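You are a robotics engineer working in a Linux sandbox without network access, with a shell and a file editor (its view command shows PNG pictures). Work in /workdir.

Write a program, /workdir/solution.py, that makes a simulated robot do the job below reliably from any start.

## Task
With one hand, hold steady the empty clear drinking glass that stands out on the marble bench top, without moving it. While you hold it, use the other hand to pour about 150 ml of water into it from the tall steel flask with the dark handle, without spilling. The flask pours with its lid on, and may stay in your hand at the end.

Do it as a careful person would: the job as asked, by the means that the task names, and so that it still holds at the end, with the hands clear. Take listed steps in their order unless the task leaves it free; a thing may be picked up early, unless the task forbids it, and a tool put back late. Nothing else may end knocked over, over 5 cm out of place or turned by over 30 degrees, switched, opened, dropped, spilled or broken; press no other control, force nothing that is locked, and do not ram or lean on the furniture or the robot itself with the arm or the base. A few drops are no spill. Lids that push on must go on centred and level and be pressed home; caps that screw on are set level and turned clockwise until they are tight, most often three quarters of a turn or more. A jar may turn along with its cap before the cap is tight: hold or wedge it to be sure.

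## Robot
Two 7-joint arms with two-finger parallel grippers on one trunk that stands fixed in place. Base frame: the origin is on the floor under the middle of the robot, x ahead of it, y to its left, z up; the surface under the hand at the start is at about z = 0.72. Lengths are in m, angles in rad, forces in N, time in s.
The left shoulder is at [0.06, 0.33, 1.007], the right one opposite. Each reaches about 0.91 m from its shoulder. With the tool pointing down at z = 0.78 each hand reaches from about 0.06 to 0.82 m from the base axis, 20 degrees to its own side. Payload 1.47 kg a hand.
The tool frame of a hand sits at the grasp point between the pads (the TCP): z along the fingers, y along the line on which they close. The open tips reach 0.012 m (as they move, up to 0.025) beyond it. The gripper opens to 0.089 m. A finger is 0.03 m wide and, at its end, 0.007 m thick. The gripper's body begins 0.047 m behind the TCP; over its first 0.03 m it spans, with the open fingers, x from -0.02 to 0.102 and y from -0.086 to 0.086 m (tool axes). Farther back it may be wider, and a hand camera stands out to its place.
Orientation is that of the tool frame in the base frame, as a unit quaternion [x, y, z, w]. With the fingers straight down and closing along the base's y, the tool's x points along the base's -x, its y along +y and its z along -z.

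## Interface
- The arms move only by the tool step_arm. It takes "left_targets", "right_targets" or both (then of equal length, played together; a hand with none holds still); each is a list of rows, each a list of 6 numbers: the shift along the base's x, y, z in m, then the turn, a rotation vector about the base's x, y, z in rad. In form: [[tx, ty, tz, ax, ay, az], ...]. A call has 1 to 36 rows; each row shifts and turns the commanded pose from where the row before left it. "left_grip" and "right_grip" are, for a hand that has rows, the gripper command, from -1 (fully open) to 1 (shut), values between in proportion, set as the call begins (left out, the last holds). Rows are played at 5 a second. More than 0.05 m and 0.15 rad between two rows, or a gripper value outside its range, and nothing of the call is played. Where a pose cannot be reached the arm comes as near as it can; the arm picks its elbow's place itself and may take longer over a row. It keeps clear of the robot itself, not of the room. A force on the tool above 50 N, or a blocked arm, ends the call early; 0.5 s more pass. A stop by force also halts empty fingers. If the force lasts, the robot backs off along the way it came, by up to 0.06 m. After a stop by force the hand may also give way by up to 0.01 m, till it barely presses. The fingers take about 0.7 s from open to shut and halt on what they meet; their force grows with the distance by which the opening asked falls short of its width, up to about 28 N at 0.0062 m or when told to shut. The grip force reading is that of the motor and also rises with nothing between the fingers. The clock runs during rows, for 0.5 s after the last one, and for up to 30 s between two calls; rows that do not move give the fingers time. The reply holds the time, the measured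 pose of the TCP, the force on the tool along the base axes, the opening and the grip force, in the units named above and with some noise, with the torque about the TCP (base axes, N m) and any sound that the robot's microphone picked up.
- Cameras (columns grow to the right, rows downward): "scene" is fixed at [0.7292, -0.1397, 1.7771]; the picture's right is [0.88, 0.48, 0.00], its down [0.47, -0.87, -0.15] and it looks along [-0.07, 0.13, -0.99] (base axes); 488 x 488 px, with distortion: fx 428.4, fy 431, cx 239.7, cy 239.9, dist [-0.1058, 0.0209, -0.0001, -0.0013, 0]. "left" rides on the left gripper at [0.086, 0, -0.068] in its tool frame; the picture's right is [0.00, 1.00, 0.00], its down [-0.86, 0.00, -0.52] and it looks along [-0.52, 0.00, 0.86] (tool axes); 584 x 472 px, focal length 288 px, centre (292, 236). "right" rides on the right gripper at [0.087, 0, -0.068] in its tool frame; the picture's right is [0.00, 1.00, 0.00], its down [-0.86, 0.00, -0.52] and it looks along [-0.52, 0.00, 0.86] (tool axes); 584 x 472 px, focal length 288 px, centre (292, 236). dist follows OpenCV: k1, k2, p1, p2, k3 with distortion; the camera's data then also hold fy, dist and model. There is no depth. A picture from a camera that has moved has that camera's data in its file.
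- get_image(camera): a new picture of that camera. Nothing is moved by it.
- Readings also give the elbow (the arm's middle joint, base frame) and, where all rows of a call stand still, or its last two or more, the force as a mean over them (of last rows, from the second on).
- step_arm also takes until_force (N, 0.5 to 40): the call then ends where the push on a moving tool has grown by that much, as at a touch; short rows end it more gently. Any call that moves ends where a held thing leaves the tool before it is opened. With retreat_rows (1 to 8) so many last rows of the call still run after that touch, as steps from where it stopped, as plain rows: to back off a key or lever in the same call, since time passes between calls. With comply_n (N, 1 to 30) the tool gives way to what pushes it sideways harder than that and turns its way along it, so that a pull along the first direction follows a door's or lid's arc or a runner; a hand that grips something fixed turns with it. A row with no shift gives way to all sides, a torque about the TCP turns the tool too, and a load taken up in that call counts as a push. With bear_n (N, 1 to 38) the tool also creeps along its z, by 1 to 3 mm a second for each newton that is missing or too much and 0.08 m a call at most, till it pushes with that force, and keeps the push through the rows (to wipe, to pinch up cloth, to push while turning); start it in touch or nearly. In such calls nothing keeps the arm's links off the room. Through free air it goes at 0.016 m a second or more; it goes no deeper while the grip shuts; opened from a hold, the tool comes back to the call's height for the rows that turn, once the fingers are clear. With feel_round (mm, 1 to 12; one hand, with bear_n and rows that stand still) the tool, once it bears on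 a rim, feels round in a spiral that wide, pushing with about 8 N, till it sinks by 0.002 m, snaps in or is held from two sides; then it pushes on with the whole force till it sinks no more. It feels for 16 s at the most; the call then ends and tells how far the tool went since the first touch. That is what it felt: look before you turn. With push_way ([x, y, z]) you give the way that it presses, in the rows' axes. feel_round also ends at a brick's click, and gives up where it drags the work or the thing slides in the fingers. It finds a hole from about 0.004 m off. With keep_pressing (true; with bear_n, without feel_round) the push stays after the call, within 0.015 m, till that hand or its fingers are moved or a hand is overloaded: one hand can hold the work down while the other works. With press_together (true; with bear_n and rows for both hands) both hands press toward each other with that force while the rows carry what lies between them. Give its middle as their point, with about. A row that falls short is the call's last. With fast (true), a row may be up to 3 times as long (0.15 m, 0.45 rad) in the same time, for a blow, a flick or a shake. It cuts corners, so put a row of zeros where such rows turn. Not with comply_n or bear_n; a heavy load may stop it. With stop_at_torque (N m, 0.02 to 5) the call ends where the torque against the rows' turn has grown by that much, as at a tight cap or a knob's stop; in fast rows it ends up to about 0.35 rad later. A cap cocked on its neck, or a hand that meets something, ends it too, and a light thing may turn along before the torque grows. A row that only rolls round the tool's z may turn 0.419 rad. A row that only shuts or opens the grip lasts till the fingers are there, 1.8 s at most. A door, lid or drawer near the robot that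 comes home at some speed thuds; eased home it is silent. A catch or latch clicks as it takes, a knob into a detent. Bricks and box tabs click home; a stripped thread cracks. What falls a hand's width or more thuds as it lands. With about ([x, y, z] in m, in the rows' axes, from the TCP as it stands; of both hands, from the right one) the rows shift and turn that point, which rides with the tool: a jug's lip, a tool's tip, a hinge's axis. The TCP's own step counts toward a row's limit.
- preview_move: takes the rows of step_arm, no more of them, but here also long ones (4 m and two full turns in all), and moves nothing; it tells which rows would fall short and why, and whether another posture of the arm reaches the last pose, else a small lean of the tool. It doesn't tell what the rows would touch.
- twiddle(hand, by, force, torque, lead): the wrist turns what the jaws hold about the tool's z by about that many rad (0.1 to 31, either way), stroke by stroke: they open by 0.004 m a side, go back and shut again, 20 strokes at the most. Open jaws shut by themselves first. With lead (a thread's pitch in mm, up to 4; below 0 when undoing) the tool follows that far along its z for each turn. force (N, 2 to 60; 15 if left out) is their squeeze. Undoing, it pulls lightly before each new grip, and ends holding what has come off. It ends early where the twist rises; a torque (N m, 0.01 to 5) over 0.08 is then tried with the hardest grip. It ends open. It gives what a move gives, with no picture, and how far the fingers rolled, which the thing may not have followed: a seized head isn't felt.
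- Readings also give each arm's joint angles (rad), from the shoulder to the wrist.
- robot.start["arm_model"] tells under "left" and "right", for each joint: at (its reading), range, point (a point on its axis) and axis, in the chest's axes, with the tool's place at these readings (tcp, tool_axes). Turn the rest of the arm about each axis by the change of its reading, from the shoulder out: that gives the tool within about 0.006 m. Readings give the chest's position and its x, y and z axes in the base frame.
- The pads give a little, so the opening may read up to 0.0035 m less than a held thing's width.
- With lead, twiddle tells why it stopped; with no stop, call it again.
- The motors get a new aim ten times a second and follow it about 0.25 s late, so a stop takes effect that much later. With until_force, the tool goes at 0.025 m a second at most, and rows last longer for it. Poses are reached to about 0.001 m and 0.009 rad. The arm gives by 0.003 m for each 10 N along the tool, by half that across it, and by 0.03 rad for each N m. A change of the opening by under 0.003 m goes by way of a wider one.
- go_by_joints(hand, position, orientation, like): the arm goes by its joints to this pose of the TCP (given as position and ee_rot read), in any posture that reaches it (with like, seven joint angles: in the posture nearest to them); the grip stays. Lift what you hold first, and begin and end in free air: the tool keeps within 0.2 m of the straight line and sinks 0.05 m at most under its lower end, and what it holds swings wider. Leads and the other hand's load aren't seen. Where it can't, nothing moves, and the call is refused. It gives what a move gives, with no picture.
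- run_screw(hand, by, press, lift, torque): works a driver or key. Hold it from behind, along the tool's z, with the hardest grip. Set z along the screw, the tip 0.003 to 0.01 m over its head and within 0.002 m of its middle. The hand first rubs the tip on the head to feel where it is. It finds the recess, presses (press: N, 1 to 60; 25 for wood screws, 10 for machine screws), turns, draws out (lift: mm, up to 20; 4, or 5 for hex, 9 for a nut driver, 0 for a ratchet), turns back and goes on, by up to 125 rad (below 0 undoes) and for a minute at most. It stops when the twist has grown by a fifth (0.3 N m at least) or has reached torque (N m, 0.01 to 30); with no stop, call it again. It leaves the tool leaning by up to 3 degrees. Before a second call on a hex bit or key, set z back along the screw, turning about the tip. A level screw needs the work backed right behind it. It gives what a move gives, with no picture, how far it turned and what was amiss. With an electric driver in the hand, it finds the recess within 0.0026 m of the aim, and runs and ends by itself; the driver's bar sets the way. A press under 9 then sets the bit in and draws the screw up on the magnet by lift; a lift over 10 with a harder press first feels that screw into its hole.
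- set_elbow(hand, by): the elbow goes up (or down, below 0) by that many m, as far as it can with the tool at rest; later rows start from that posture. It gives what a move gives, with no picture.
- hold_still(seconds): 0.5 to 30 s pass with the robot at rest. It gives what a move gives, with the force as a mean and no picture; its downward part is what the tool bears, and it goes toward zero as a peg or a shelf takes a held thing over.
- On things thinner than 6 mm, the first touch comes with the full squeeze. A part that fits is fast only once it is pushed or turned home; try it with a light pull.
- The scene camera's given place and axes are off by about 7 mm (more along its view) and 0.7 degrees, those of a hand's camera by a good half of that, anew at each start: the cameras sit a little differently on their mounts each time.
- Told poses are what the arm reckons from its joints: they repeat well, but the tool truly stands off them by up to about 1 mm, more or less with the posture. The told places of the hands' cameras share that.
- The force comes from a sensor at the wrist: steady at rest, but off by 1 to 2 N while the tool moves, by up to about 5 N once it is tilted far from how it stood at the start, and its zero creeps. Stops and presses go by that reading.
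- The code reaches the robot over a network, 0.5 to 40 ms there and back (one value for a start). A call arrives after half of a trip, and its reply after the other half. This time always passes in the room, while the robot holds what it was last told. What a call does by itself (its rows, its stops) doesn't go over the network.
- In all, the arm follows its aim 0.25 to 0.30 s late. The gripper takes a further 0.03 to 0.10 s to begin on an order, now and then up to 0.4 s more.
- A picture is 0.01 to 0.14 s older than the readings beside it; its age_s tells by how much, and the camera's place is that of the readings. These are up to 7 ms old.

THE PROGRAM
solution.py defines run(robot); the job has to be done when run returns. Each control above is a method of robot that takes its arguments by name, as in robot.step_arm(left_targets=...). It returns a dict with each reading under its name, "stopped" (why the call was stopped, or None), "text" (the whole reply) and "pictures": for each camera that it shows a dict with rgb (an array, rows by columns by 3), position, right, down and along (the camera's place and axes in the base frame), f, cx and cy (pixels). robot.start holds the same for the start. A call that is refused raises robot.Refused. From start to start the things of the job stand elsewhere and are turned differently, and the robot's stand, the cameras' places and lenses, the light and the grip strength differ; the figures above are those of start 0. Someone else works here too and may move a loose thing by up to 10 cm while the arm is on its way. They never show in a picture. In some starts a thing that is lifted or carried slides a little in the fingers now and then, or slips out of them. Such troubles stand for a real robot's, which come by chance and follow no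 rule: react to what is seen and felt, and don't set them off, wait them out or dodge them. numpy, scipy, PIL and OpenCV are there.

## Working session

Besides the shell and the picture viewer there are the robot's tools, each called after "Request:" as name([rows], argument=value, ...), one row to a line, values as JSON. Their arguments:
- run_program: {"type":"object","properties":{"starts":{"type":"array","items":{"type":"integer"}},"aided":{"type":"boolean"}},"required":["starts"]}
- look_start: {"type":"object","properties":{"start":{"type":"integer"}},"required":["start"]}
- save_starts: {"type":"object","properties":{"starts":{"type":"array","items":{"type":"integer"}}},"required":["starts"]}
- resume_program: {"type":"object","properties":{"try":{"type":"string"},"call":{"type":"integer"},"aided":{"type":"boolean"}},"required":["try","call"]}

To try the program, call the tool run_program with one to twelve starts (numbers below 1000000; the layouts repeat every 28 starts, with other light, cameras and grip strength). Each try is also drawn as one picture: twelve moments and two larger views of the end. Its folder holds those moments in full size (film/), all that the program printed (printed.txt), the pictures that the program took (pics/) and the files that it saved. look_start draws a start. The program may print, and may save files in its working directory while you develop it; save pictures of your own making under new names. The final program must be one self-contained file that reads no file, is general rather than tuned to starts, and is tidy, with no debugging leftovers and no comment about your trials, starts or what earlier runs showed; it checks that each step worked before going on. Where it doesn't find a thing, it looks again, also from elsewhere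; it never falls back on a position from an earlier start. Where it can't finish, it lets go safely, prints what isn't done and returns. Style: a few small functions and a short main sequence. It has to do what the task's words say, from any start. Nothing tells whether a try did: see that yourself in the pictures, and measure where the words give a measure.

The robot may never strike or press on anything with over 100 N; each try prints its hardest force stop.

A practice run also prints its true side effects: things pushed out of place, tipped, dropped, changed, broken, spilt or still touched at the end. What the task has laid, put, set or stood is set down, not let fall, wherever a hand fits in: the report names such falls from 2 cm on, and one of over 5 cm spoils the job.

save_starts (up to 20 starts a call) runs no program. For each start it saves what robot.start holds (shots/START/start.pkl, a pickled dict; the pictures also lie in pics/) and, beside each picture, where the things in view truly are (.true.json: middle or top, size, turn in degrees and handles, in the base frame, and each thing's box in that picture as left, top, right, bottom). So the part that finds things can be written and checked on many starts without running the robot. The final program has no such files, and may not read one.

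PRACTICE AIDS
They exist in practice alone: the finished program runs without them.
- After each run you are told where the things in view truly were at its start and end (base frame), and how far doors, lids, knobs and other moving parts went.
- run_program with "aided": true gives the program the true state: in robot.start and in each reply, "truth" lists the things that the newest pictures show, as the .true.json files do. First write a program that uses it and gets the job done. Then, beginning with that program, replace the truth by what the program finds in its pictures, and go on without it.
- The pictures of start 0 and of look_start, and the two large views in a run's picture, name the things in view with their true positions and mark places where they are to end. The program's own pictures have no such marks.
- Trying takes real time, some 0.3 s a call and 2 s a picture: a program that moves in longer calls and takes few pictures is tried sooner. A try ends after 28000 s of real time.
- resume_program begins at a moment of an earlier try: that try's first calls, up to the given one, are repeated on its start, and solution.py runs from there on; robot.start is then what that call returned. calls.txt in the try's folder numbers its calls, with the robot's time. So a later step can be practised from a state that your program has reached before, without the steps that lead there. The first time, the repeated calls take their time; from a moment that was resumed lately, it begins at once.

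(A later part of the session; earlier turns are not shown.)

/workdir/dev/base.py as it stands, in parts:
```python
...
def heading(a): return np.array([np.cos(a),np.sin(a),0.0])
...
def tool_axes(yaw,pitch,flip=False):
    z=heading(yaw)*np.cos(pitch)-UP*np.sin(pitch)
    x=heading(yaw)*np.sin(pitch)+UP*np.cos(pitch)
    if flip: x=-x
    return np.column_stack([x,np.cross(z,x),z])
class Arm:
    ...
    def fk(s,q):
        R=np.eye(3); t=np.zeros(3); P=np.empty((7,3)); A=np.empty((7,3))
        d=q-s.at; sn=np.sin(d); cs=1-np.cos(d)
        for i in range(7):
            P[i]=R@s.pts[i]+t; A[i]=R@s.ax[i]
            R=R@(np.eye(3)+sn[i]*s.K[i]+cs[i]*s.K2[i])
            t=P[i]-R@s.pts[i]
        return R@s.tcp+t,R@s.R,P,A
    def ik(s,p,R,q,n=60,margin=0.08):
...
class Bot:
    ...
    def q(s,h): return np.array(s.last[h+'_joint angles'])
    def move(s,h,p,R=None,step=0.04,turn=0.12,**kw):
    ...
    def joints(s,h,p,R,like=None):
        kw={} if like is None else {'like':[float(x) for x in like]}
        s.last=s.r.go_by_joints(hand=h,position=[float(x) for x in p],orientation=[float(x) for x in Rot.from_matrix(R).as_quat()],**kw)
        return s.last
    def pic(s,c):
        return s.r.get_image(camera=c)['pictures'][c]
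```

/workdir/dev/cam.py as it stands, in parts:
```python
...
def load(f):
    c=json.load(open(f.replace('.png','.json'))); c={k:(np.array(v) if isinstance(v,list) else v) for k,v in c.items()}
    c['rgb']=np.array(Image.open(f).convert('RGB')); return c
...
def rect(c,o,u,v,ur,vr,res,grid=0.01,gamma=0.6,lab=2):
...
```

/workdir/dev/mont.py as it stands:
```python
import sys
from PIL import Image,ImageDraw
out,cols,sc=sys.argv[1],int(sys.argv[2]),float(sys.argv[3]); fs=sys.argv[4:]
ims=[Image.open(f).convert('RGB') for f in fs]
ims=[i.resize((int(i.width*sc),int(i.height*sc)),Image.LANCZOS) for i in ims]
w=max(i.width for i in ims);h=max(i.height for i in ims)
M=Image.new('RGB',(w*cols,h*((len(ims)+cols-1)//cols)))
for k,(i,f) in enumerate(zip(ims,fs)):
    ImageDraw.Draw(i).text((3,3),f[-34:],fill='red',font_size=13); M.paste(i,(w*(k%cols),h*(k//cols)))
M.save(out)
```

View /workdir/dev/m.png

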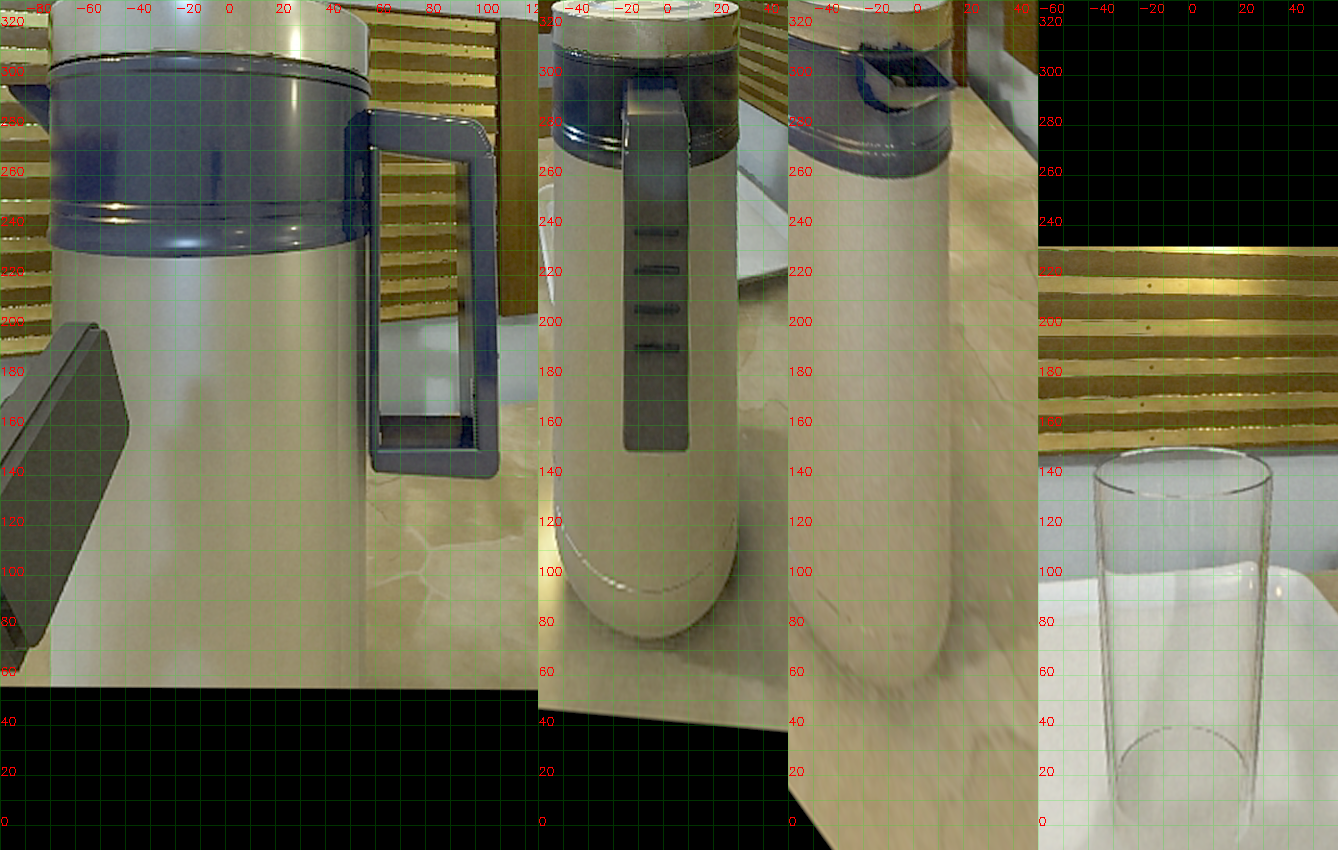

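```bash
cd /workdir/dev; cat > r2.py <<'E'
from cam import *
ims=[]
for s in [12,17,22,28,3,36]:
    c=load(f'../shots/{s}/pics/000_scene.png')
    ims.append(rect(c,[0,0,.72],[0,-1,0],[1,0,0],(-.7,1.0),(0.1,1.2),0.0028,grid=0.1,gamma=0.8))
Image.fromarray(np.vstack([np.hstack(ims[:3]),np.hstack(ims[3:])])).save('m.png')
E
python3 r2.py
```

```text
(no output)
```

View /workdir/dev/m.png

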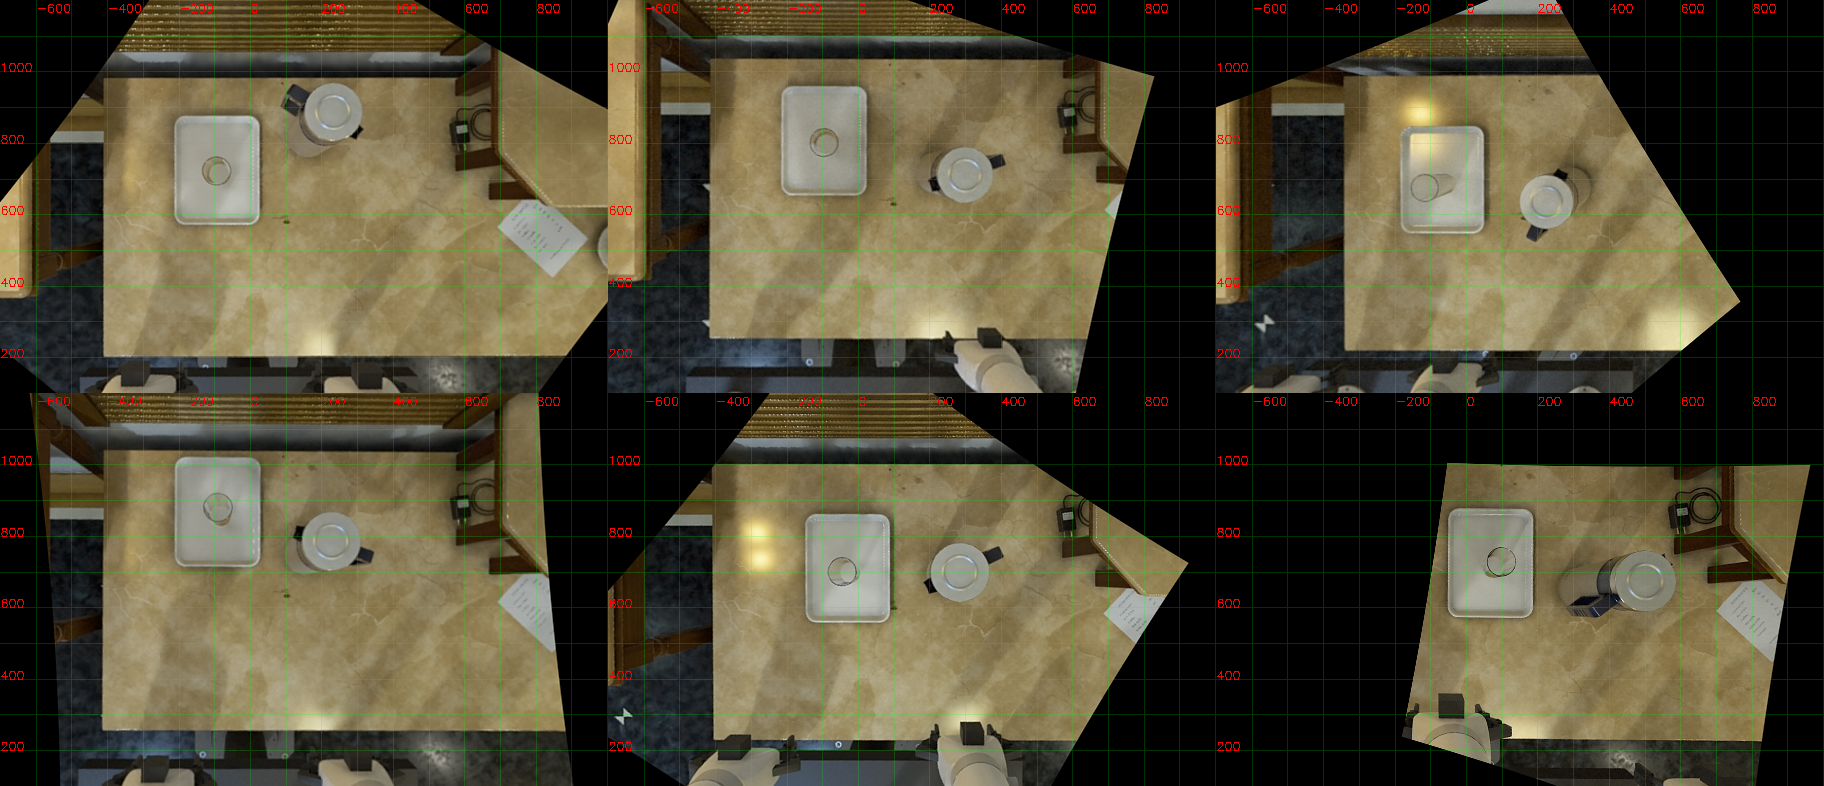

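```bash
cd /workdir; cat >> dev/base.py <<'E'
D=np.radians
np.set_printoptions(precision=4,suppress=True,linewidth=200)
def truth(robot,cam='scene'):
    return {t['name']:t for t in robot.get_image(camera=cam)['truth']}
def rep(b,tag,h='right',cam='scene',secs=1):
    r=b.r.hold_still(seconds=secs); b.last=r
    T=truth(b.r,cam)
    f=T.get('steel flask',{})
    print(tag,'t',r['clock'],'p',r[h+'_position'],'F',r[h+'_mean force'],'M',r[h+'_moment'],'w',r[h+'_width'],r[h+'_grip_force'],'| flask',{k:v for k,v in f.items() if k not in('name','size','box')},'lid',T.get('flask lid',{}).get('centre'),'glass',{k:v for k,v in T.get('drinking glass',{}).items() if k not in('name','size','box','yaw','foot_top_z')})
    return T
E
cat > dev/e2.py <<'E'
def run(robot):
    b=Bot(robot)
    T={t['name']:t for t in robot.start['truth']}
    f=np.r_[T['flask lid']['centre'][:2],0.72]; yaw=D(T['steel flask']['yaw'])
    h=heading(yaw)
    R=tool_axes(yaw+np.pi,0)
    b.joints('right',f+h*0.18+[0,0,0.21],R,like=[-0.698, 0.782, 0.36, 1.587, 1.456, 1.581, -2.318])
    for r,z in [(0.085,0.2),(0.085,0.272),(0.095,0.2)]:
        b.move('right',f+h*0.16+[0,0,z],R)
        b.move('right',f+h*r+[0,0,z],R,step=0.02)
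        rep(b,'open')
        b.last=robot.step_arm(right_targets=[[0]*6]*4,right_grip=1)
        rep(b,'shut'); b.pic('right')
        b.move('right',f+h*r+[0,0,z+0.01],R,step=0.003)
        rep(b,'up1')
        b.move('right',f+h*r+[0,0,z+0.03],R,step=0.005)
        rep(b,'up3'); b.pic('left')
        rep(b,'up3',secs=5)
        b.move('right',f+h*r+[0,0,z],R,step=0.005,until_force=15)
        rep(b,'down')
        b.last=robot.step_arm(right_targets=[[0]*6]*4,right_grip=-0.5)
        T=rep(b,'open')
        f=np.r_[T['flask lid']['centre'][:2],0.72]; yaw=D(T['steel flask']['yaw']); h=heading(yaw); R=tool_axes(yaw+np.pi,0)
E
cat dev/base.py dev/e2.py > solution.py
```

```text
(no output)
```

Request:
run_program(starts=[0], aided=true)

```text
start 0: the program ran to its end; ended at 87 s after 70 calls; force stops 0; side effects: flask tipped; spilled 177 ml or g; something was spilt; picture: runs/004_start0/film.png
truly, at the start (base frame, m): drinking glass middle [0.855, 0.081, 0.79], turned -90.0 degrees; steel flask middle [0.749, -0.169, 0.866], turned -107.0 degrees; flask lid middle [0.754, -0.154, 1.012], turned -107.0 degrees
truly, at the end (base frame, m): drinking glass middle [0.855, 0.083, 0.79], turned -90.0 degrees; steel flask middle [0.75, -0.198, 0.801], turned -100.0 degrees; flask lid middle [0.776, -0.053, 0.794], turned -100.0 degrees; mains adapter middle [0.873, -0.584, 0.734], turned -82.0 degrees; white tray middle [0.868, 0.092, 0.729], turned -91.0 degrees
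81, 0.79], 'tilt': 0}
open t 58.4 p [0.7404, -0.2507, 1.0154] F [-0.05, -2.0, -2.45] M [0.23, 0.08, 0.05] w 0.0672 1.0 | flask {'centre': [0.746, -0.229, 0.877], 'yaw': -100.0, 'tilt': 12, 'foot_top_z': [0.715, 1.038], 'handles': [[0.734, -0.296, 0.959]]} lid [0.753, -0.184, 1.016] glass {'centre': [0.855, 0.081, 0.79], 'tilt': 0}
open t 63.5 p [0.736, -0.2786, 0.9194] F [-0.28, -3.77, -0.89] M [0.2, 0.09, 0.06] w 0.0708 1.4 | flask {'centre': [0.745, -0.238, 0.874], 'yaw': -98.0, 'tilt': 8, 'foot_top_z': [0.716, 1.031], 'handles': [[0.734, -0.311, 0.951]]} lid [0.748, -0.203, 1.016] glass {'centre': [0.855, 0.081, 0.79], 'tilt': 0}
shut t 67.2 p [0.7361, -0.2782, 0.9209] F [-0.48, -3.41, 0.64] M [0.3, 0.02, 0.0] w 0.0268 28.3 | flask {'centre': [0.746, -0.221, 0.877], 'yaw': -100.0, 'tilt': 13, 'foot_top_z': [0.714, 1.04], 'handles': [[0.735, -0.287, 0.961]]} lid [0.754, -0.174, 1.016] glass {'centre': [0.855, 0.081, 0.79], 'tilt': 0}
up1 t 70.2 p [0.7369, -0.2766, 0.9271] F [-0.1, -0.13, -13.64] M [-0.11, 0.14, -0.02] w 0.0268 27.7 | flask {'centre': [0.746, -0.223, 0.88], 'yaw': -100.0, 'tilt': 19, 'foot_top_z': [0.712, 1.047], 'handles': [[0.737, -0.28, 0.97]]} lid [0.757, -0.162, 1.013] glass {'centre': [0.855, 0.081, 0.79], 'tilt': 0}
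up3 t 73.4 p [0.7363, -0.2781, 0.9512] F [0.03, -0.84, -15.03] M [0.07, 0.11, 0.06] w 0.0268 27.6 | flask {'centre': [0.74, -0.254, 0.888], 'yaw': -99.0, 'tilt': 56, 'foot_top_z': [0.731, 1.045], 'handles': [[0.742, -0.246, 0.995]]} lid [0.763, -0.126, 0.957] glass {'centre': [0.855, 0.081, 0.79], 'tilt': 0}
up3 t 79.0 p [0.7363, -0.2781, 0.9512] F [0.05, -1.09, -14.96] M [0.06, 0.12, 0.05] w 0.0268 27.7 | flask {'centre': [0.74, -0.254, 0.888], 'yaw': -99.0, 'tilt': 56, 'foot_top_z': [0.731, 1.045], 'handles': [[0.742, -0.246, 0.995]]} lid [0.763, -0.126, 0.957] glass {'centre': [0.855, 0.081, 0.79], 'tilt': 0}
down t 83.4 p [0.7361, -0.2766, 0.9199] F [-0.03, -0.57, -14.7] M [0.03, 0.12, 0.04] w 0.0268 27.7 | flask {'centre': [0.741, -0.253, 0.856], 'yaw': -100.0, 'tilt': 56, 'foot_top_z': [0.7, 1.012], 'handles': [[0.742, -0.244, 0.963]]} lid [0.763, -0.125, 0.925] glass {'centre': [0.855, 0.081, 0.79], 'tilt': 0}
open t 86.9 p [0.7363, -0.2768, 0.921] F [-0.03, -1.05, -2.22] M [0.22, 0.09, 0.07] w 0.0668 0.0 | flask {'centre': [0.75, -0.198, 0.801], 'yaw': -100.0, 'tilt': 86, 'foot_top_z': [0.702, 0.9], 'handles': [[0.761, -0.138, 0.889]]} lid [0.776, -0.053, 0.794] glass {'centre': [0.855, 0.083, 0.79], 'tilt': 0}
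```

```bash
cd /workdir/runs/004_start0; cat printed.txt | cut -c1-260; ls pics | head -80 | tr '\n' ' '
```

```text
open t 7.1 p [0.7293, -0.2347, 0.9198] F [0.26, -0.97, -2.31] M [0.22, 0.01, 0.12] w 0.0888 0.0 | flask {'centre': [0.75, -0.178, 0.866], 'yaw': -93.0, 'tilt': 0, 'foot_top_z': [0.72, 1.012], 'handles': [[0.746, -0.262, 0.933]]} lid [0.75, -0.163, 1.012] glass
shut t 10.8 p [0.7285, -0.2336, 0.92] F [-1.99, 1.05, -2.26] M [0.21, -0.01, 0.24] w 0.0268 28.3 | flask {'centre': [0.747, -0.171, 0.866], 'yaw': -106.0, 'tilt': 0, 'foot_top_z': [0.72, 1.013], 'handles': [[0.723, -0.252, 0.933]]} lid [0.751, -0.156, 1.012] g
up1 t 13.8 p [0.7302, -0.2365, 0.9269] F [-0.19, -0.34, -13.14] M [-0.3, 0.21, 0.05] w 0.0268 28.5 | flask {'centre': [0.748, -0.178, 0.87], 'yaw': -107.0, 'tilt': 4, 'foot_top_z': [0.718, 1.022], 'handles': [[0.725, -0.254, 0.943]]} lid [0.756, -0.154, 1.015]
up3 t 17.0 p [0.7291, -0.2359, 0.9515] F [0.21, -0.71, -14.69] M [-0.58, 0.28, 0.07] w 0.0268 27.9 | flask {'centre': [0.748, -0.177, 0.896], 'yaw': -108.0, 'tilt': 3, 'foot_top_z': [0.745, 1.046], 'handles': [[0.723, -0.254, 0.966]]} lid [0.755, -0.156, 1.041
up3 t 22.6 p [0.7291, -0.2358, 0.9515] F [0.17, -0.6, -15.08] M [-0.53, 0.25, 0.07] w 0.0268 27.7 | flask {'centre': [0.748, -0.177, 0.896], 'yaw': -108.0, 'tilt': 3, 'foot_top_z': [0.745, 1.046], 'handles': [[0.723, -0.254, 0.966]]} lid [0.755, -0.156, 1.041]
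down t 26.1 p [0.7295, -0.2363, 0.9244] F [-1.55, -3.42, -6.97] M [-0.23, 0.21, 0.04] w 0.0268 28.0 | flask {'centre': [0.748, -0.177, 0.869], 'yaw': -107.0, 'tilt': 2, 'foot_top_z': [0.719, 1.019], 'handles': [[0.724, -0.255, 0.939]]} lid [0.755, -0.157, 1.01
open t 30.4 p [0.7296, -0.2369, 0.9238] F [0.01, -0.92, -2.32] M [0.2, 0.03, 0.05] w 0.0668 0.1 | flask {'centre': [0.754, -0.183, 0.866], 'yaw': -101.0, 'tilt': 0, 'foot_top_z': [0.72, 1.012], 'handles': [[0.738, -0.265, 0.933]]} lid [0.757, -0.167, 1.012] gl
open t 36.2 p [0.7403, -0.2512, 0.9925] F [-0.09, -0.9, -2.25] M [0.23, 0.08, 0.03] w 0.0668 0.0 | flask {'centre': [0.754, -0.183, 0.866], 'yaw': -101.0, 'tilt': 0, 'foot_top_z': [0.72, 1.012], 'handles': [[0.738, -0.265, 0.933]]} lid [0.757, -0.167, 1.012] g
shut t 39.5 p [0.7405, -0.2513, 0.9926] F [0.86, -1.5, -1.95] M [0.2, 0.25, 0.18] w 0.0268 27.6 | flask {'centre': [0.754, -0.183, 0.866], 'yaw': -101.0, 'tilt': 0, 'foot_top_z': [0.72, 1.013], 'handles': [[0.738, -0.265, 0.933]]} lid [0.757, -0.167, 1.012] gl
up1 t 42.5 p [0.7404, -0.2509, 1.0007] F [-0.19, -0.69, -12.45] M [-0.16, 0.23, 0.06] w 0.0268 27.9 | flask {'centre': [0.752, -0.192, 0.871], 'yaw': -100.0, 'tilt': 4, 'foot_top_z': [0.718, 1.024], 'handles': [[0.737, -0.269, 0.944]]} lid [0.756, -0.165, 1.01
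up3 t 45.8 p [0.7411, -0.2502, 1.0224] F [0.09, -0.67, -14.76] M [-0.21, 0.16, 0.05] w 0.0268 27.8 | flask {'centre': [0.748, -0.216, 0.885], 'yaw': -101.0, 'tilt': 16, 'foot_top_z': [0.72, 1.051], 'handles': [[0.736, -0.277, 0.973]]} lid [0.758, -0.161, 1.021
up3 t 51.4 p [0.7411, -0.2502, 1.0223] F [0.1, -0.53, -14.76] M [-0.19, 0.16, 0.05] w 0.0268 28.4 | flask {'centre': [0.748, -0.217, 0.885], 'yaw': -101.0, 'tilt': 17, 'foot_top_z': [0.719, 1.051], 'handles': [[0.736, -0.277, 0.973]]} lid [0.758, -0.161, 1.021
stopped stopped in row 6 (right hand): the force on the tool changed by as much as was asked; the commanded pose now lies on the row's line, as far along as the tool got
down t 54.6 p [0.7408, -0.2501, 1.0156] F [0.39, -0.08, -9.22] M [0.29, 0.05, 0.07] w 0.0268 28.0 | flask {'centre': [0.747, -0.217, 0.879], 'yaw': -101.0, 'tilt': 17, 'foot_top_z': [0.713, 1.045], 'handles': [[0.736, -0.277, 0.967]]} lid [0.758, -0.161, 1.014
open t 58.4 p [0.7404, -0.2507, 1.0154] F [-0.05, -2.0, -2.45] M [0.23, 0.08, 0.05] w 0.0672 1.0 | flask {'centre': [0.746, -0.229, 0.877], 'yaw': -100.0, 'tilt': 12, 'foot_top_z': [0.715, 1.038], 'handles': [[0.734, -0.296, 0.959]]} lid [0.753, -0.184, 1.016]
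open t 63.5 p [0.736, -0.2786, 0.9194] F [-0.28, -3.77, -0.89] M [0.2, 0.09, 0.06] w 0.0708 1.4 | flask {'centre': [0.745, -0.238, 0.874], 'yaw': -98.0, 'tilt': 8, 'foot_top_z': [0.716, 1.031], 'handles': [[0.734, -0.311, 0.951]]} lid [0.748, -0.203, 1.016] gl
shut t 67.2 p [0.7361, -0.2782, 0.9209] F [-0.48, -3.41, 0.64] M [0.3, 0.02, 0.0] w 0.0268 28.3 | flask {'centre': [0.746, -0.221, 0.877], 'yaw': -100.0, 'tilt': 13, 'foot_top_z': [0.714, 1.04], 'handles': [[0.735, -0.287, 0.961]]} lid [0.754, -0.174, 1.016] g
up1 t 70.2 p [0.7369, -0.2766, 0.9271] F [-0.1, -0.13, -13.64] M [-0.11, 0.14, -0.02] w 0.0268 27.7 | flask {'centre': [0.746, -0.223, 0.88], 'yaw': -100.0, 'tilt': 19, 'foot_top_z': [0.712, 1.047], 'handles': [[0.737, -0.28, 0.97]]} lid [0.757, -0.162, 1.013]
up3 t 73.4 p [0.7363, -0.2781, 0.9512] F [0.03, -0.84, -15.03] M [0.07, 0.11, 0.06] w 0.0268 27.6 | flask {'centre': [0.74, -0.254, 0.888], 'yaw': -99.0, 'tilt': 56, 'foot_top_z': [0.731, 1.045], 'handles': [[0.742, -0.246, 0.995]]} lid [0.763, -0.126, 0.957] 
up3 t 79.0 p [0.7363, -0.2781, 0.9512] F [0.05, -1.09, -14.96] M [0.06, 0.12, 0.05] w 0.0268 27.7 | flask {'centre': [0.74, -0.254, 0.888], 'yaw': -99.0, 'tilt': 56, 'foot_top_z': [0.731, 1.045], 'handles': [[0.742, -0.246, 0.995]]} lid [0.763, -0.126, 0.957] 
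down t 83.4 p [0.7361, -0.2766, 0.9199] F [-0.03, -0.57, -14.7] M [0.03, 0.12, 0.04] w 0.0268 27.7 | flask {'centre': [0.741, -0.253, 0.856], 'yaw': -100.0, 'tilt': 56, 'foot_top_z': [0.7, 1.012], 'handles': [[0.742, -0.244, 0.963]]} lid [0.763, -0.125, 0.925]
open t 86.9 p [0.7363, -0.2768, 0.921] F [-0.03, -1.05, -2.22] M [0.22, 0.09, 0.07] w 0.0668 0.0 | flask {'centre': [0.75, -0.198, 0.801], 'yaw': -100.0, 'tilt': 86, 'foot_top_z': [0.702, 0.9], 'handles': [[0.761, -0.138, 0.889]]} lid [0.776, -0.053, 0.794] gl
000_left.json 000_left.png 000_right.json 000_right.png 000_scene.json 000_scene.png 006_scene.json 006_scene.png 009_scene.json 009_scene.png 010_right.json 010_right.png 013_scene.json 013_scene.png 016_scene.json 016_scene.png 017_left.json 017_left.png 020_scene.json 020_scene.png 023_scene.json 023_scene.png 026_scene.json 026_scene.png 031_scene.json 031_scene.png 034_scene.json 034_scene.png 035_right.json 035_right.png 038_scene.json 038_scene.png 041_scene.json 041_scene.png 042_left.json 042_left.png 045_scene.json 045_scene.png 048_scene.json 048_scene.png 051_scene.json 051_scene.png 056_scene.json 056_scene.png 059_scene.json 059_scene.png 060_right.json 060_right.png 063_scene.json 063_scene.png 066_scene.json 066_scene.png 067_left.json 067_left.png 070_scene.json 070_scene.png 073_scene.json 073_scene.png 076_scene.json 076_scene.png 
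```

View /workdir/runs/004_start0/film.png

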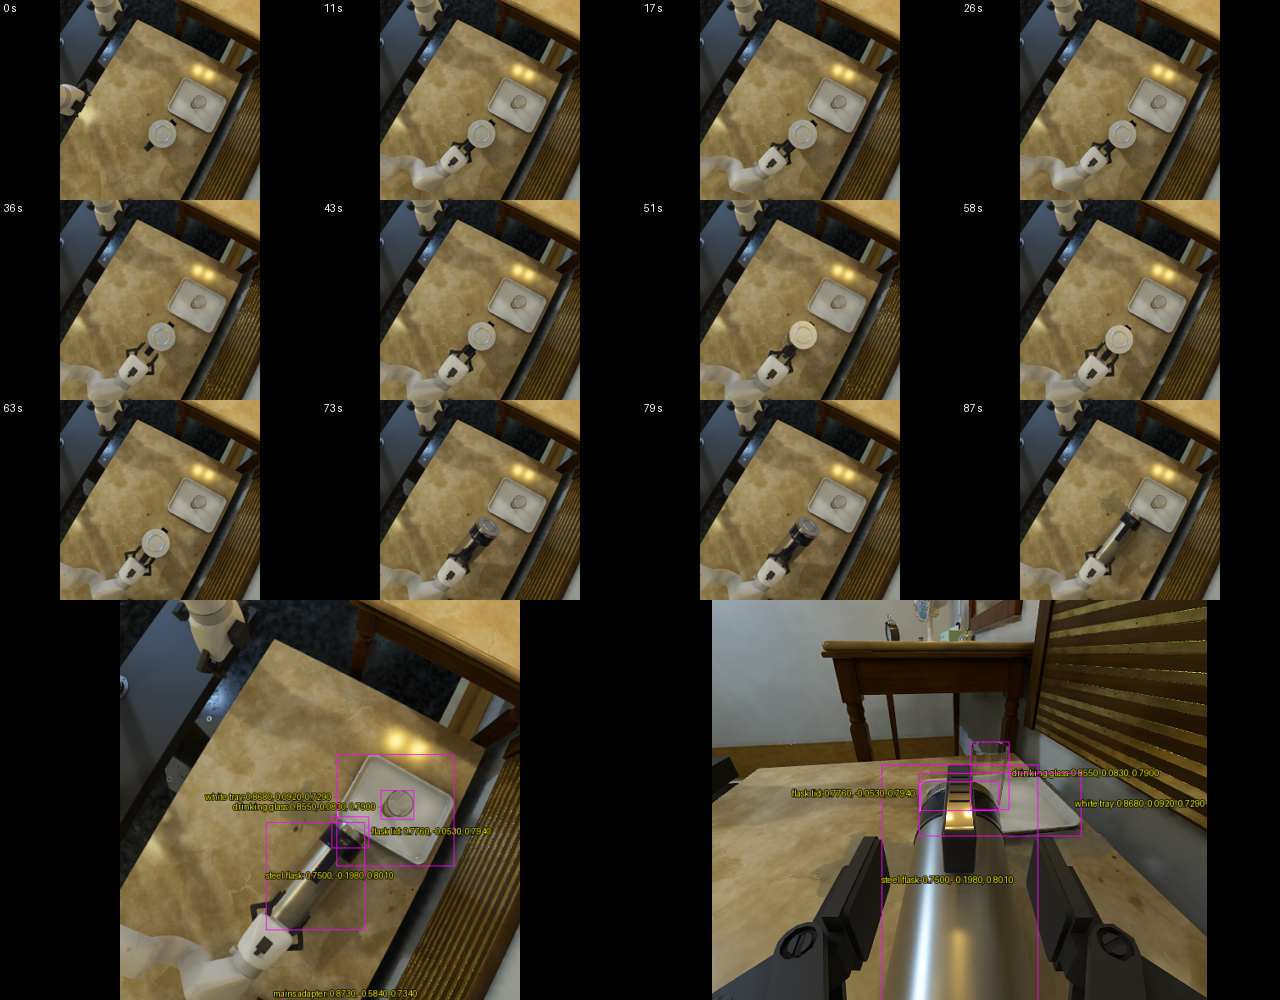

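```bash
cd /workdir; cat > dev/e3.py <<'E'
def run(robot):
    b=Bot(robot)
    T={t['name']:t for t in robot.start['truth']}
    f=np.r_[T['flask lid']['centre'][:2],0.72]; yaw=D(T['steel flask']['yaw'])
    h=heading(yaw); t=heading(yaw+np.pi/2)
    R=tool_axes(yaw+np.pi/2,0)
    z=0.2
    b.joints('right',f+h*0.099-t*0.2+[0,0,0.3],R,like=[0.791, 0.689, -0.201, 2.164, -2.236, 1.723, -2.976])
    print(b.q('right'))
    b.move('right',f+h*0.099-t*0.1+[0,0,z],R,right_grip=0.25)
    rep(b,'pre'); b.pic('right')
    b.move('right',f+h*0.099+[0,0,z],R,step=0.02,until_force=4)
    rep(b,'open'); b.pic('right')
    b.last=robot.step_arm(right_targets=[[0]*6]*4,right_grip=1)
    rep(b,'shut'); b.pic('right')
    b.move('right',f+h*.099+[0,0,z+0.01],R,step=0.003)
    rep(b,'up1')
    b.move('right',f+h*.099+[0,0,z+0.03],R,step=0.005)
    rep(b,'up3'); b.pic('right')
    b.move('right',f+h*.099+[0,0,z+0.06],R,step=0.01)
    rep(b,'up6',secs=5); b.pic('right')
    print(b.last['text'])
E
cat dev/base.py dev/e3.py > solution.py
```

```text
(no output)
```

Request:
run_program(starts=[0], aided=true)

```text
start 0: the program ran to its end; ended at 29 s after 24 calls; force stops 0; side effects: flask is still touched; picture: runs/005_start0/film.png
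truly, at the start (base frame, m): drinking glass middle [0.855, 0.081, 0.79], turned -90.0 degrees; steel flask middle [0.749, -0.169, 0.866], turned -107.0 degrees; flask lid middle [0.754, -0.154, 1.012], turned -107.0 degrees
truly, at the end (base frame, m): drinking glass middle [0.855, 0.081, 0.79], turned -90.0 degrees; steel flask middle [0.754, -0.181, 0.911], turned -107.0 degrees; flask lid middle [0.763, -0.14, 1.051], turned -107.0 degrees; mains adapter middle [0.873, -0.584, 0.734], turned -82.0 degrees; white tray middle [0.866, 0.088, 0.729], turned -90.0 degrees
t hand): the force on the tool changed by as much as was asked; the commanded pose now lies on the row's line, as far along as the tool got
open t 12.4 p [0.7243, -0.2482, 0.9199] F [-3.74, -0.92, 0.11] M [-0.12, -0.25, 0.25] w 0.0332 0.0 | flask {'centre': [0.75, -0.169, 0.866], 'yaw': -107.0, 'tilt': 0, 'foot_top_z': [0.72, 1.013], 'handles': [[0.725, -0.249, 0.933]]} lid [0.755, -0.154, 1.012] glass {'centre': [0.855, 0.081, 0.79], 'tilt': 0}
shut t 15.6 p [0.7244, -0.2486, 0.9198] F [-3.14, -0.57, -0.35] M [-0.64, -0.24, 0.03] w 0.01 27.8 | flask {'centre': [0.755, -0.17, 0.867], 'yaw': -107.0, 'tilt': 0, 'foot_top_z': [0.72, 1.013], 'handles': [[0.731, -0.25, 0.933]]} lid [0.76, -0.155, 1.013] glass {'centre': [0.855, 0.081, 0.79], 'tilt': 0}
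up1 t 18.6 p [0.7253, -0.2479, 0.9281] F [-0.77, -0.13, -11.78] M [-1.08, 0.09, 0.01] w 0.012 27.7 | flask {'centre': [0.755, -0.172, 0.87], 'yaw': -107.0, 'tilt': 3, 'foot_top_z': [0.718, 1.021], 'handles': [[0.732, -0.249, 0.941]]} lid [0.762, -0.15, 1.015] glass {'centre': [0.855, 0.081, 0.79], 'tilt': 0}
up3 t 22.6 p [0.7253, -0.2491, 0.9519] F [-0.39, 0.47, -13.13] M [-1.11, 0.1, -0.08] w 0.016 27.9 | flask {'centre': [0.754, -0.181, 0.883], 'yaw': -107.0, 'tilt': 10, 'foot_top_z': [0.723, 1.044], 'handles': [[0.732, -0.249, 0.964]]} lid [0.764, -0.141, 1.024] glass {'centre': [0.855, 0.081, 0.79], 'tilt': 0}
up6 t 29.4 p [0.726, -0.2487, 0.9802] F [-0.44, 0.32, -13.57] M [-1.1, 0.06, -0.02] w 0.016 27.6 | flask {'centre': [0.754, -0.181, 0.911], 'yaw': -107.0, 'tilt': 11, 'foot_top_z': [0.749, 1.072], 'handles': [[0.732, -0.248, 0.992]]} lid [0.763, -0.14, 1.051] glass {'centre': [0.855, 0.081, 0.79], 'tilt': 0}
clock: 29.4
left_position: [0.3678, 0.1347, 1.1009]
left_ee_rot: [0.001, 1.0, 0.0, -0.001]
left_wrist_force: [0.2, -0.1, 0.0]
left_mean force: [0.23, -0.04, -0.01]
left_moment: [0.01, 0.04, -0.01]
left_width: 0.0888
left_grip_force: 0.1
left_joint angles: [1.227, -0.449, -0.504, 2.025, -0.211, 1.517, -2.367]
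left_elbow: [0.055, 0.4189, 1.291]
right_position: [0.726, -0.2487, 0.9802]
right_ee_rot: [0.699, -0.102, 0.7, 0.104]
right_wrist_force: [-0.5, 0.2, -13.5]
right_mean force: [-0.44, 0.32, -13.57]
right_moment: [-1.1, 0.06, -0.02]
right_width: 0.016
right_grip_force: 27.6
right_joint angles: [1.386, 1.189, -1.419, 1.887, -2.393, 0.29, -2.667]
right_elbow: [0.1621, -0.069, 1.109]
chest position: [0.0003, -0.0003, 1.007]
chest axes: [[1.0, 0.0, -0.0003], [0.0, 1.0, 0.0001], [0.0003, -0.0001, 1.0]]
```

```bash
cd /workdir/runs/005_start0; head -4 printed.txt | cut -c1-250; python3 /workdir/dev/mont.py /workdir/dev/m.png 3 1 $(ls pics/*right.png | tail -n +2 | head -4) ../004_start0/pics/010_right.png ../004_start0/pics/035_right.png
```

```text
[ 2.155  1.251 -1.777  2.457 -2.044  0.126 -3.03 ]
pre t 5.8 p [0.6289, -0.2202, 0.9193] F [-0.25, 0.1, -1.12] M [-0.21, -0.31, -0.03] w 0.0332 0.0 | flask {'centre': [0.749, -0.169, 0.866], 'yaw': -107.0, 'tilt': 0, 'foot_top_z': [0.72, 1.012], 'handles': [[0.725, -0.249, 0.933]]} lid [0.754, -0.154
stopped stopped in row 6 (right hand): the force on the tool changed by as much as was asked; the commanded pose now lies on the row's line, as far along as the tool got
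open t 12.4 p [0.7243, -0.2482, 0.9199] F [-3.74, -0.92, 0.11] M [-0.12, -0.25, 0.25] w 0.0332 0.0 | flask {'centre': [0.75, -0.169, 0.866], 'yaw': -107.0, 'tilt': 0, 'foot_top_z': [0.72, 1.013], 'handles': [[0.725, -0.249, 0.933]]} lid [0.755, -0.15
```

View /workdir/dev/m.png

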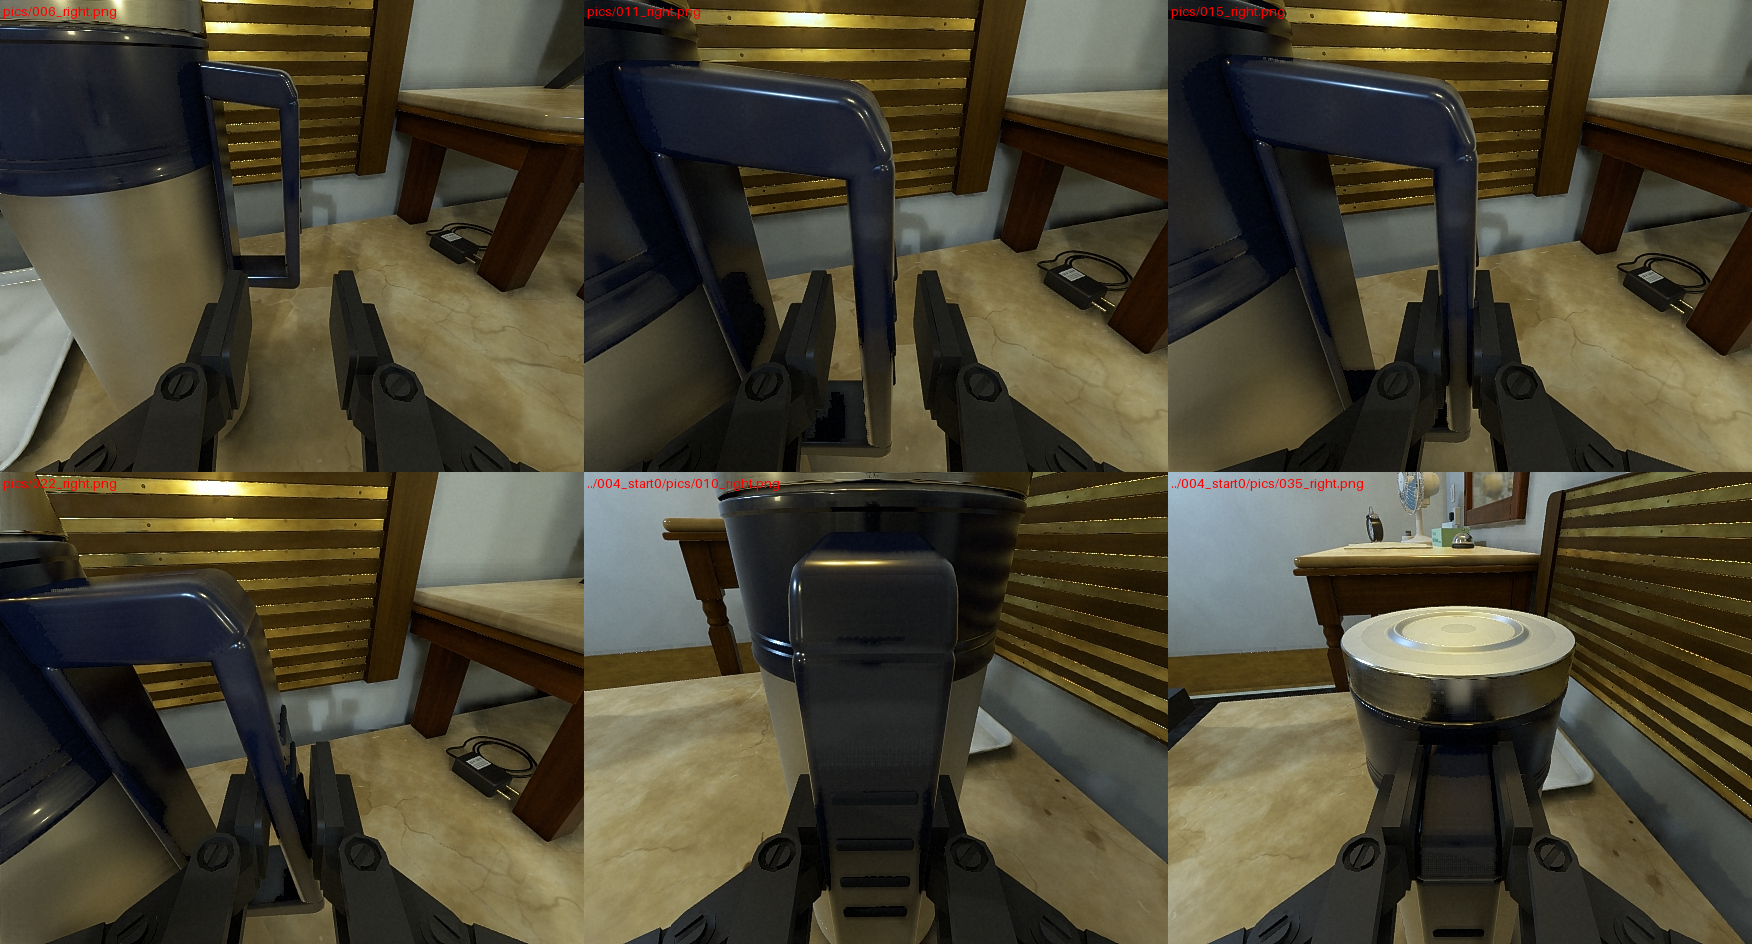

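```bash
cd /workdir/dev; cat > k1.py <<'E'
from base import *
st=pickle.load(open('../shots/0/start.pkl','rb'))
a=Arm(st,'right')
q=np.array([2.155,1.251,-1.777,2.457,-2.044,0.126,-3.03]); q1=np.array([1.386, 1.189, -1.419, 1.887, -2.393, 0.29, -2.667])
p0,R,P,A=a.fk(q); print(p0,R, a.fk(q1)[0]); print(a.fk(q1)[2])
way=[p0,np.array([.6289,-.2202,.9193]),np.array([.7243,-.2482,.92]),a.fk(q1)[0]]
for u,v in zip(way,way[1:]):
    for t in np.linspace(0,1,20): q=a.ik(u+(v-u)*t,R,q,margin=0.0)
    print(q)
print(q1)
for s in (0,5,17):
    st=pickle.load(open(f'../shots/{s}/start.pkl','rb'))
    for h in('left','right'):
        a=Arm(st,h); p,R,P,A=a.fk(np.zeros(7)); print(h,p,R.round(2).tolist(),'\n',np.hstack([P,A]).round(4)) if s==0 else print(p,a.fk(q1)[0])
E
python3 k1.py
```

```text
[ 0.5339 -0.1905  1.0208] [[-0.0039 -0.2949  0.9555]
 [ 0.0024 -0.9555 -0.2949]
 [ 1.      0.0012  0.0044]] [ 0.7257 -0.2488  0.9814]
[[ 0.0599 -0.3302  1.007 ]
 [ 0.0599 -0.3302  1.007 ]
 [ 0.11   -0.063   1.1162]
 [ 0.1616 -0.0696  1.1088]
 [ 0.4993 -0.1437  1.0475]
 [ 0.4993 -0.1437  1.0475]
 [ 0.5823 -0.2054  0.9806]]
[ 1.694   1.1874 -1.3602  2.2253 -2.1442  0.4223 -2.7938]
[ 1.3435  1.2023 -1.2783  1.9142 -2.2534  0.4199 -2.7631]
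[ 1.3737  1.1008 -1.3738  1.9072 -2.3377  0.3455 -2.7954]
[ 1.386  1.189 -1.419  1.887 -2.393  0.29  -2.667]
left [-0.0409  0.3299  1.8893] [[-1.0, -0.0, -0.0], [0.0, -1.0, -0.0], [-0.0, -0.0, 1.0]] 
 [[ 0.0601  0.3298  1.007   0.      0.     -1.    ]
 [ 0.0601  0.3298  1.007   0.0003  1.      0.    ]
 [ 0.06    0.3298  1.3     0.     -0.     -1.    ]
 [ 0.1126  0.3298  1.3001  0.0002  1.      0.0001]
 [ 0.0351  0.3297  1.6426 -0.      0.0001 -1.    ]
 [ 0.0351  0.3297  1.6426  0.0003  1.      0.0001]
 [-0.0409  0.3298  1.7395  0.0001  0.0001 -1.    ]]
right [-0.0411 -0.3302  1.8893] [[-1.0, -0.0, 0.0], [0.0, -1.0, -0.0], [0.0, -0.0, 1.0]] 
 [[ 0.0599 -0.3302  1.007   0.      0.      1.    ]
 [ 0.0599 -0.3302  1.007   0.0003  1.      0.    ]
 [ 0.0599 -0.3302  1.3     0.0001  0.      1.    ]
 [ 0.1125 -0.3302  1.3     0.0002  1.      0.    ]
 [ 0.0349 -0.3302  1.6425  0.     -0.0001  1.    ]
 [ 0.0349 -0.3302  1.6425  0.0002  1.      0.0001]
 [-0.041  -0.3302  1.7395  0.0001 -0.0001  1.    ]]
[-0.041   0.33    1.8894] [0.7258 0.2484 0.9814]
[-0.0411 -0.33    1.8894] [ 0.7256 -0.2485  0.9814]
[-0.041   0.33    1.8893] [0.7257 0.2484 0.9813]
[-0.041  -0.3301  1.8892] [ 0.7255 -0.2486  0.9812]
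```

```bash
cd /workdir/dev; cat > r3.py <<'E'
from cam import *
ims=[]
for s in range(28):
    c=load(f'../shots/{s}/pics/000_left.png')
    if s==17: c=load(f'../shots/{s}/pics/000_scene.png')
    im=rect(c,[0,0,.72],[0,-1,0],[1,0,0],(-.62,-0.2),(0.12,0.62),0.0017,grid=0.05,gamma=0.7)
    cv2.putText(im,str(s),(200,280),0,0.8,(255,255,0),2); ims.append(im)
Image.fromarray(np.vstack([np.hstack(ims[7*k:7*k+7]) for k in range(4)])).save('m.png')
E
python3 r3.py
```

```text
(no output)
```

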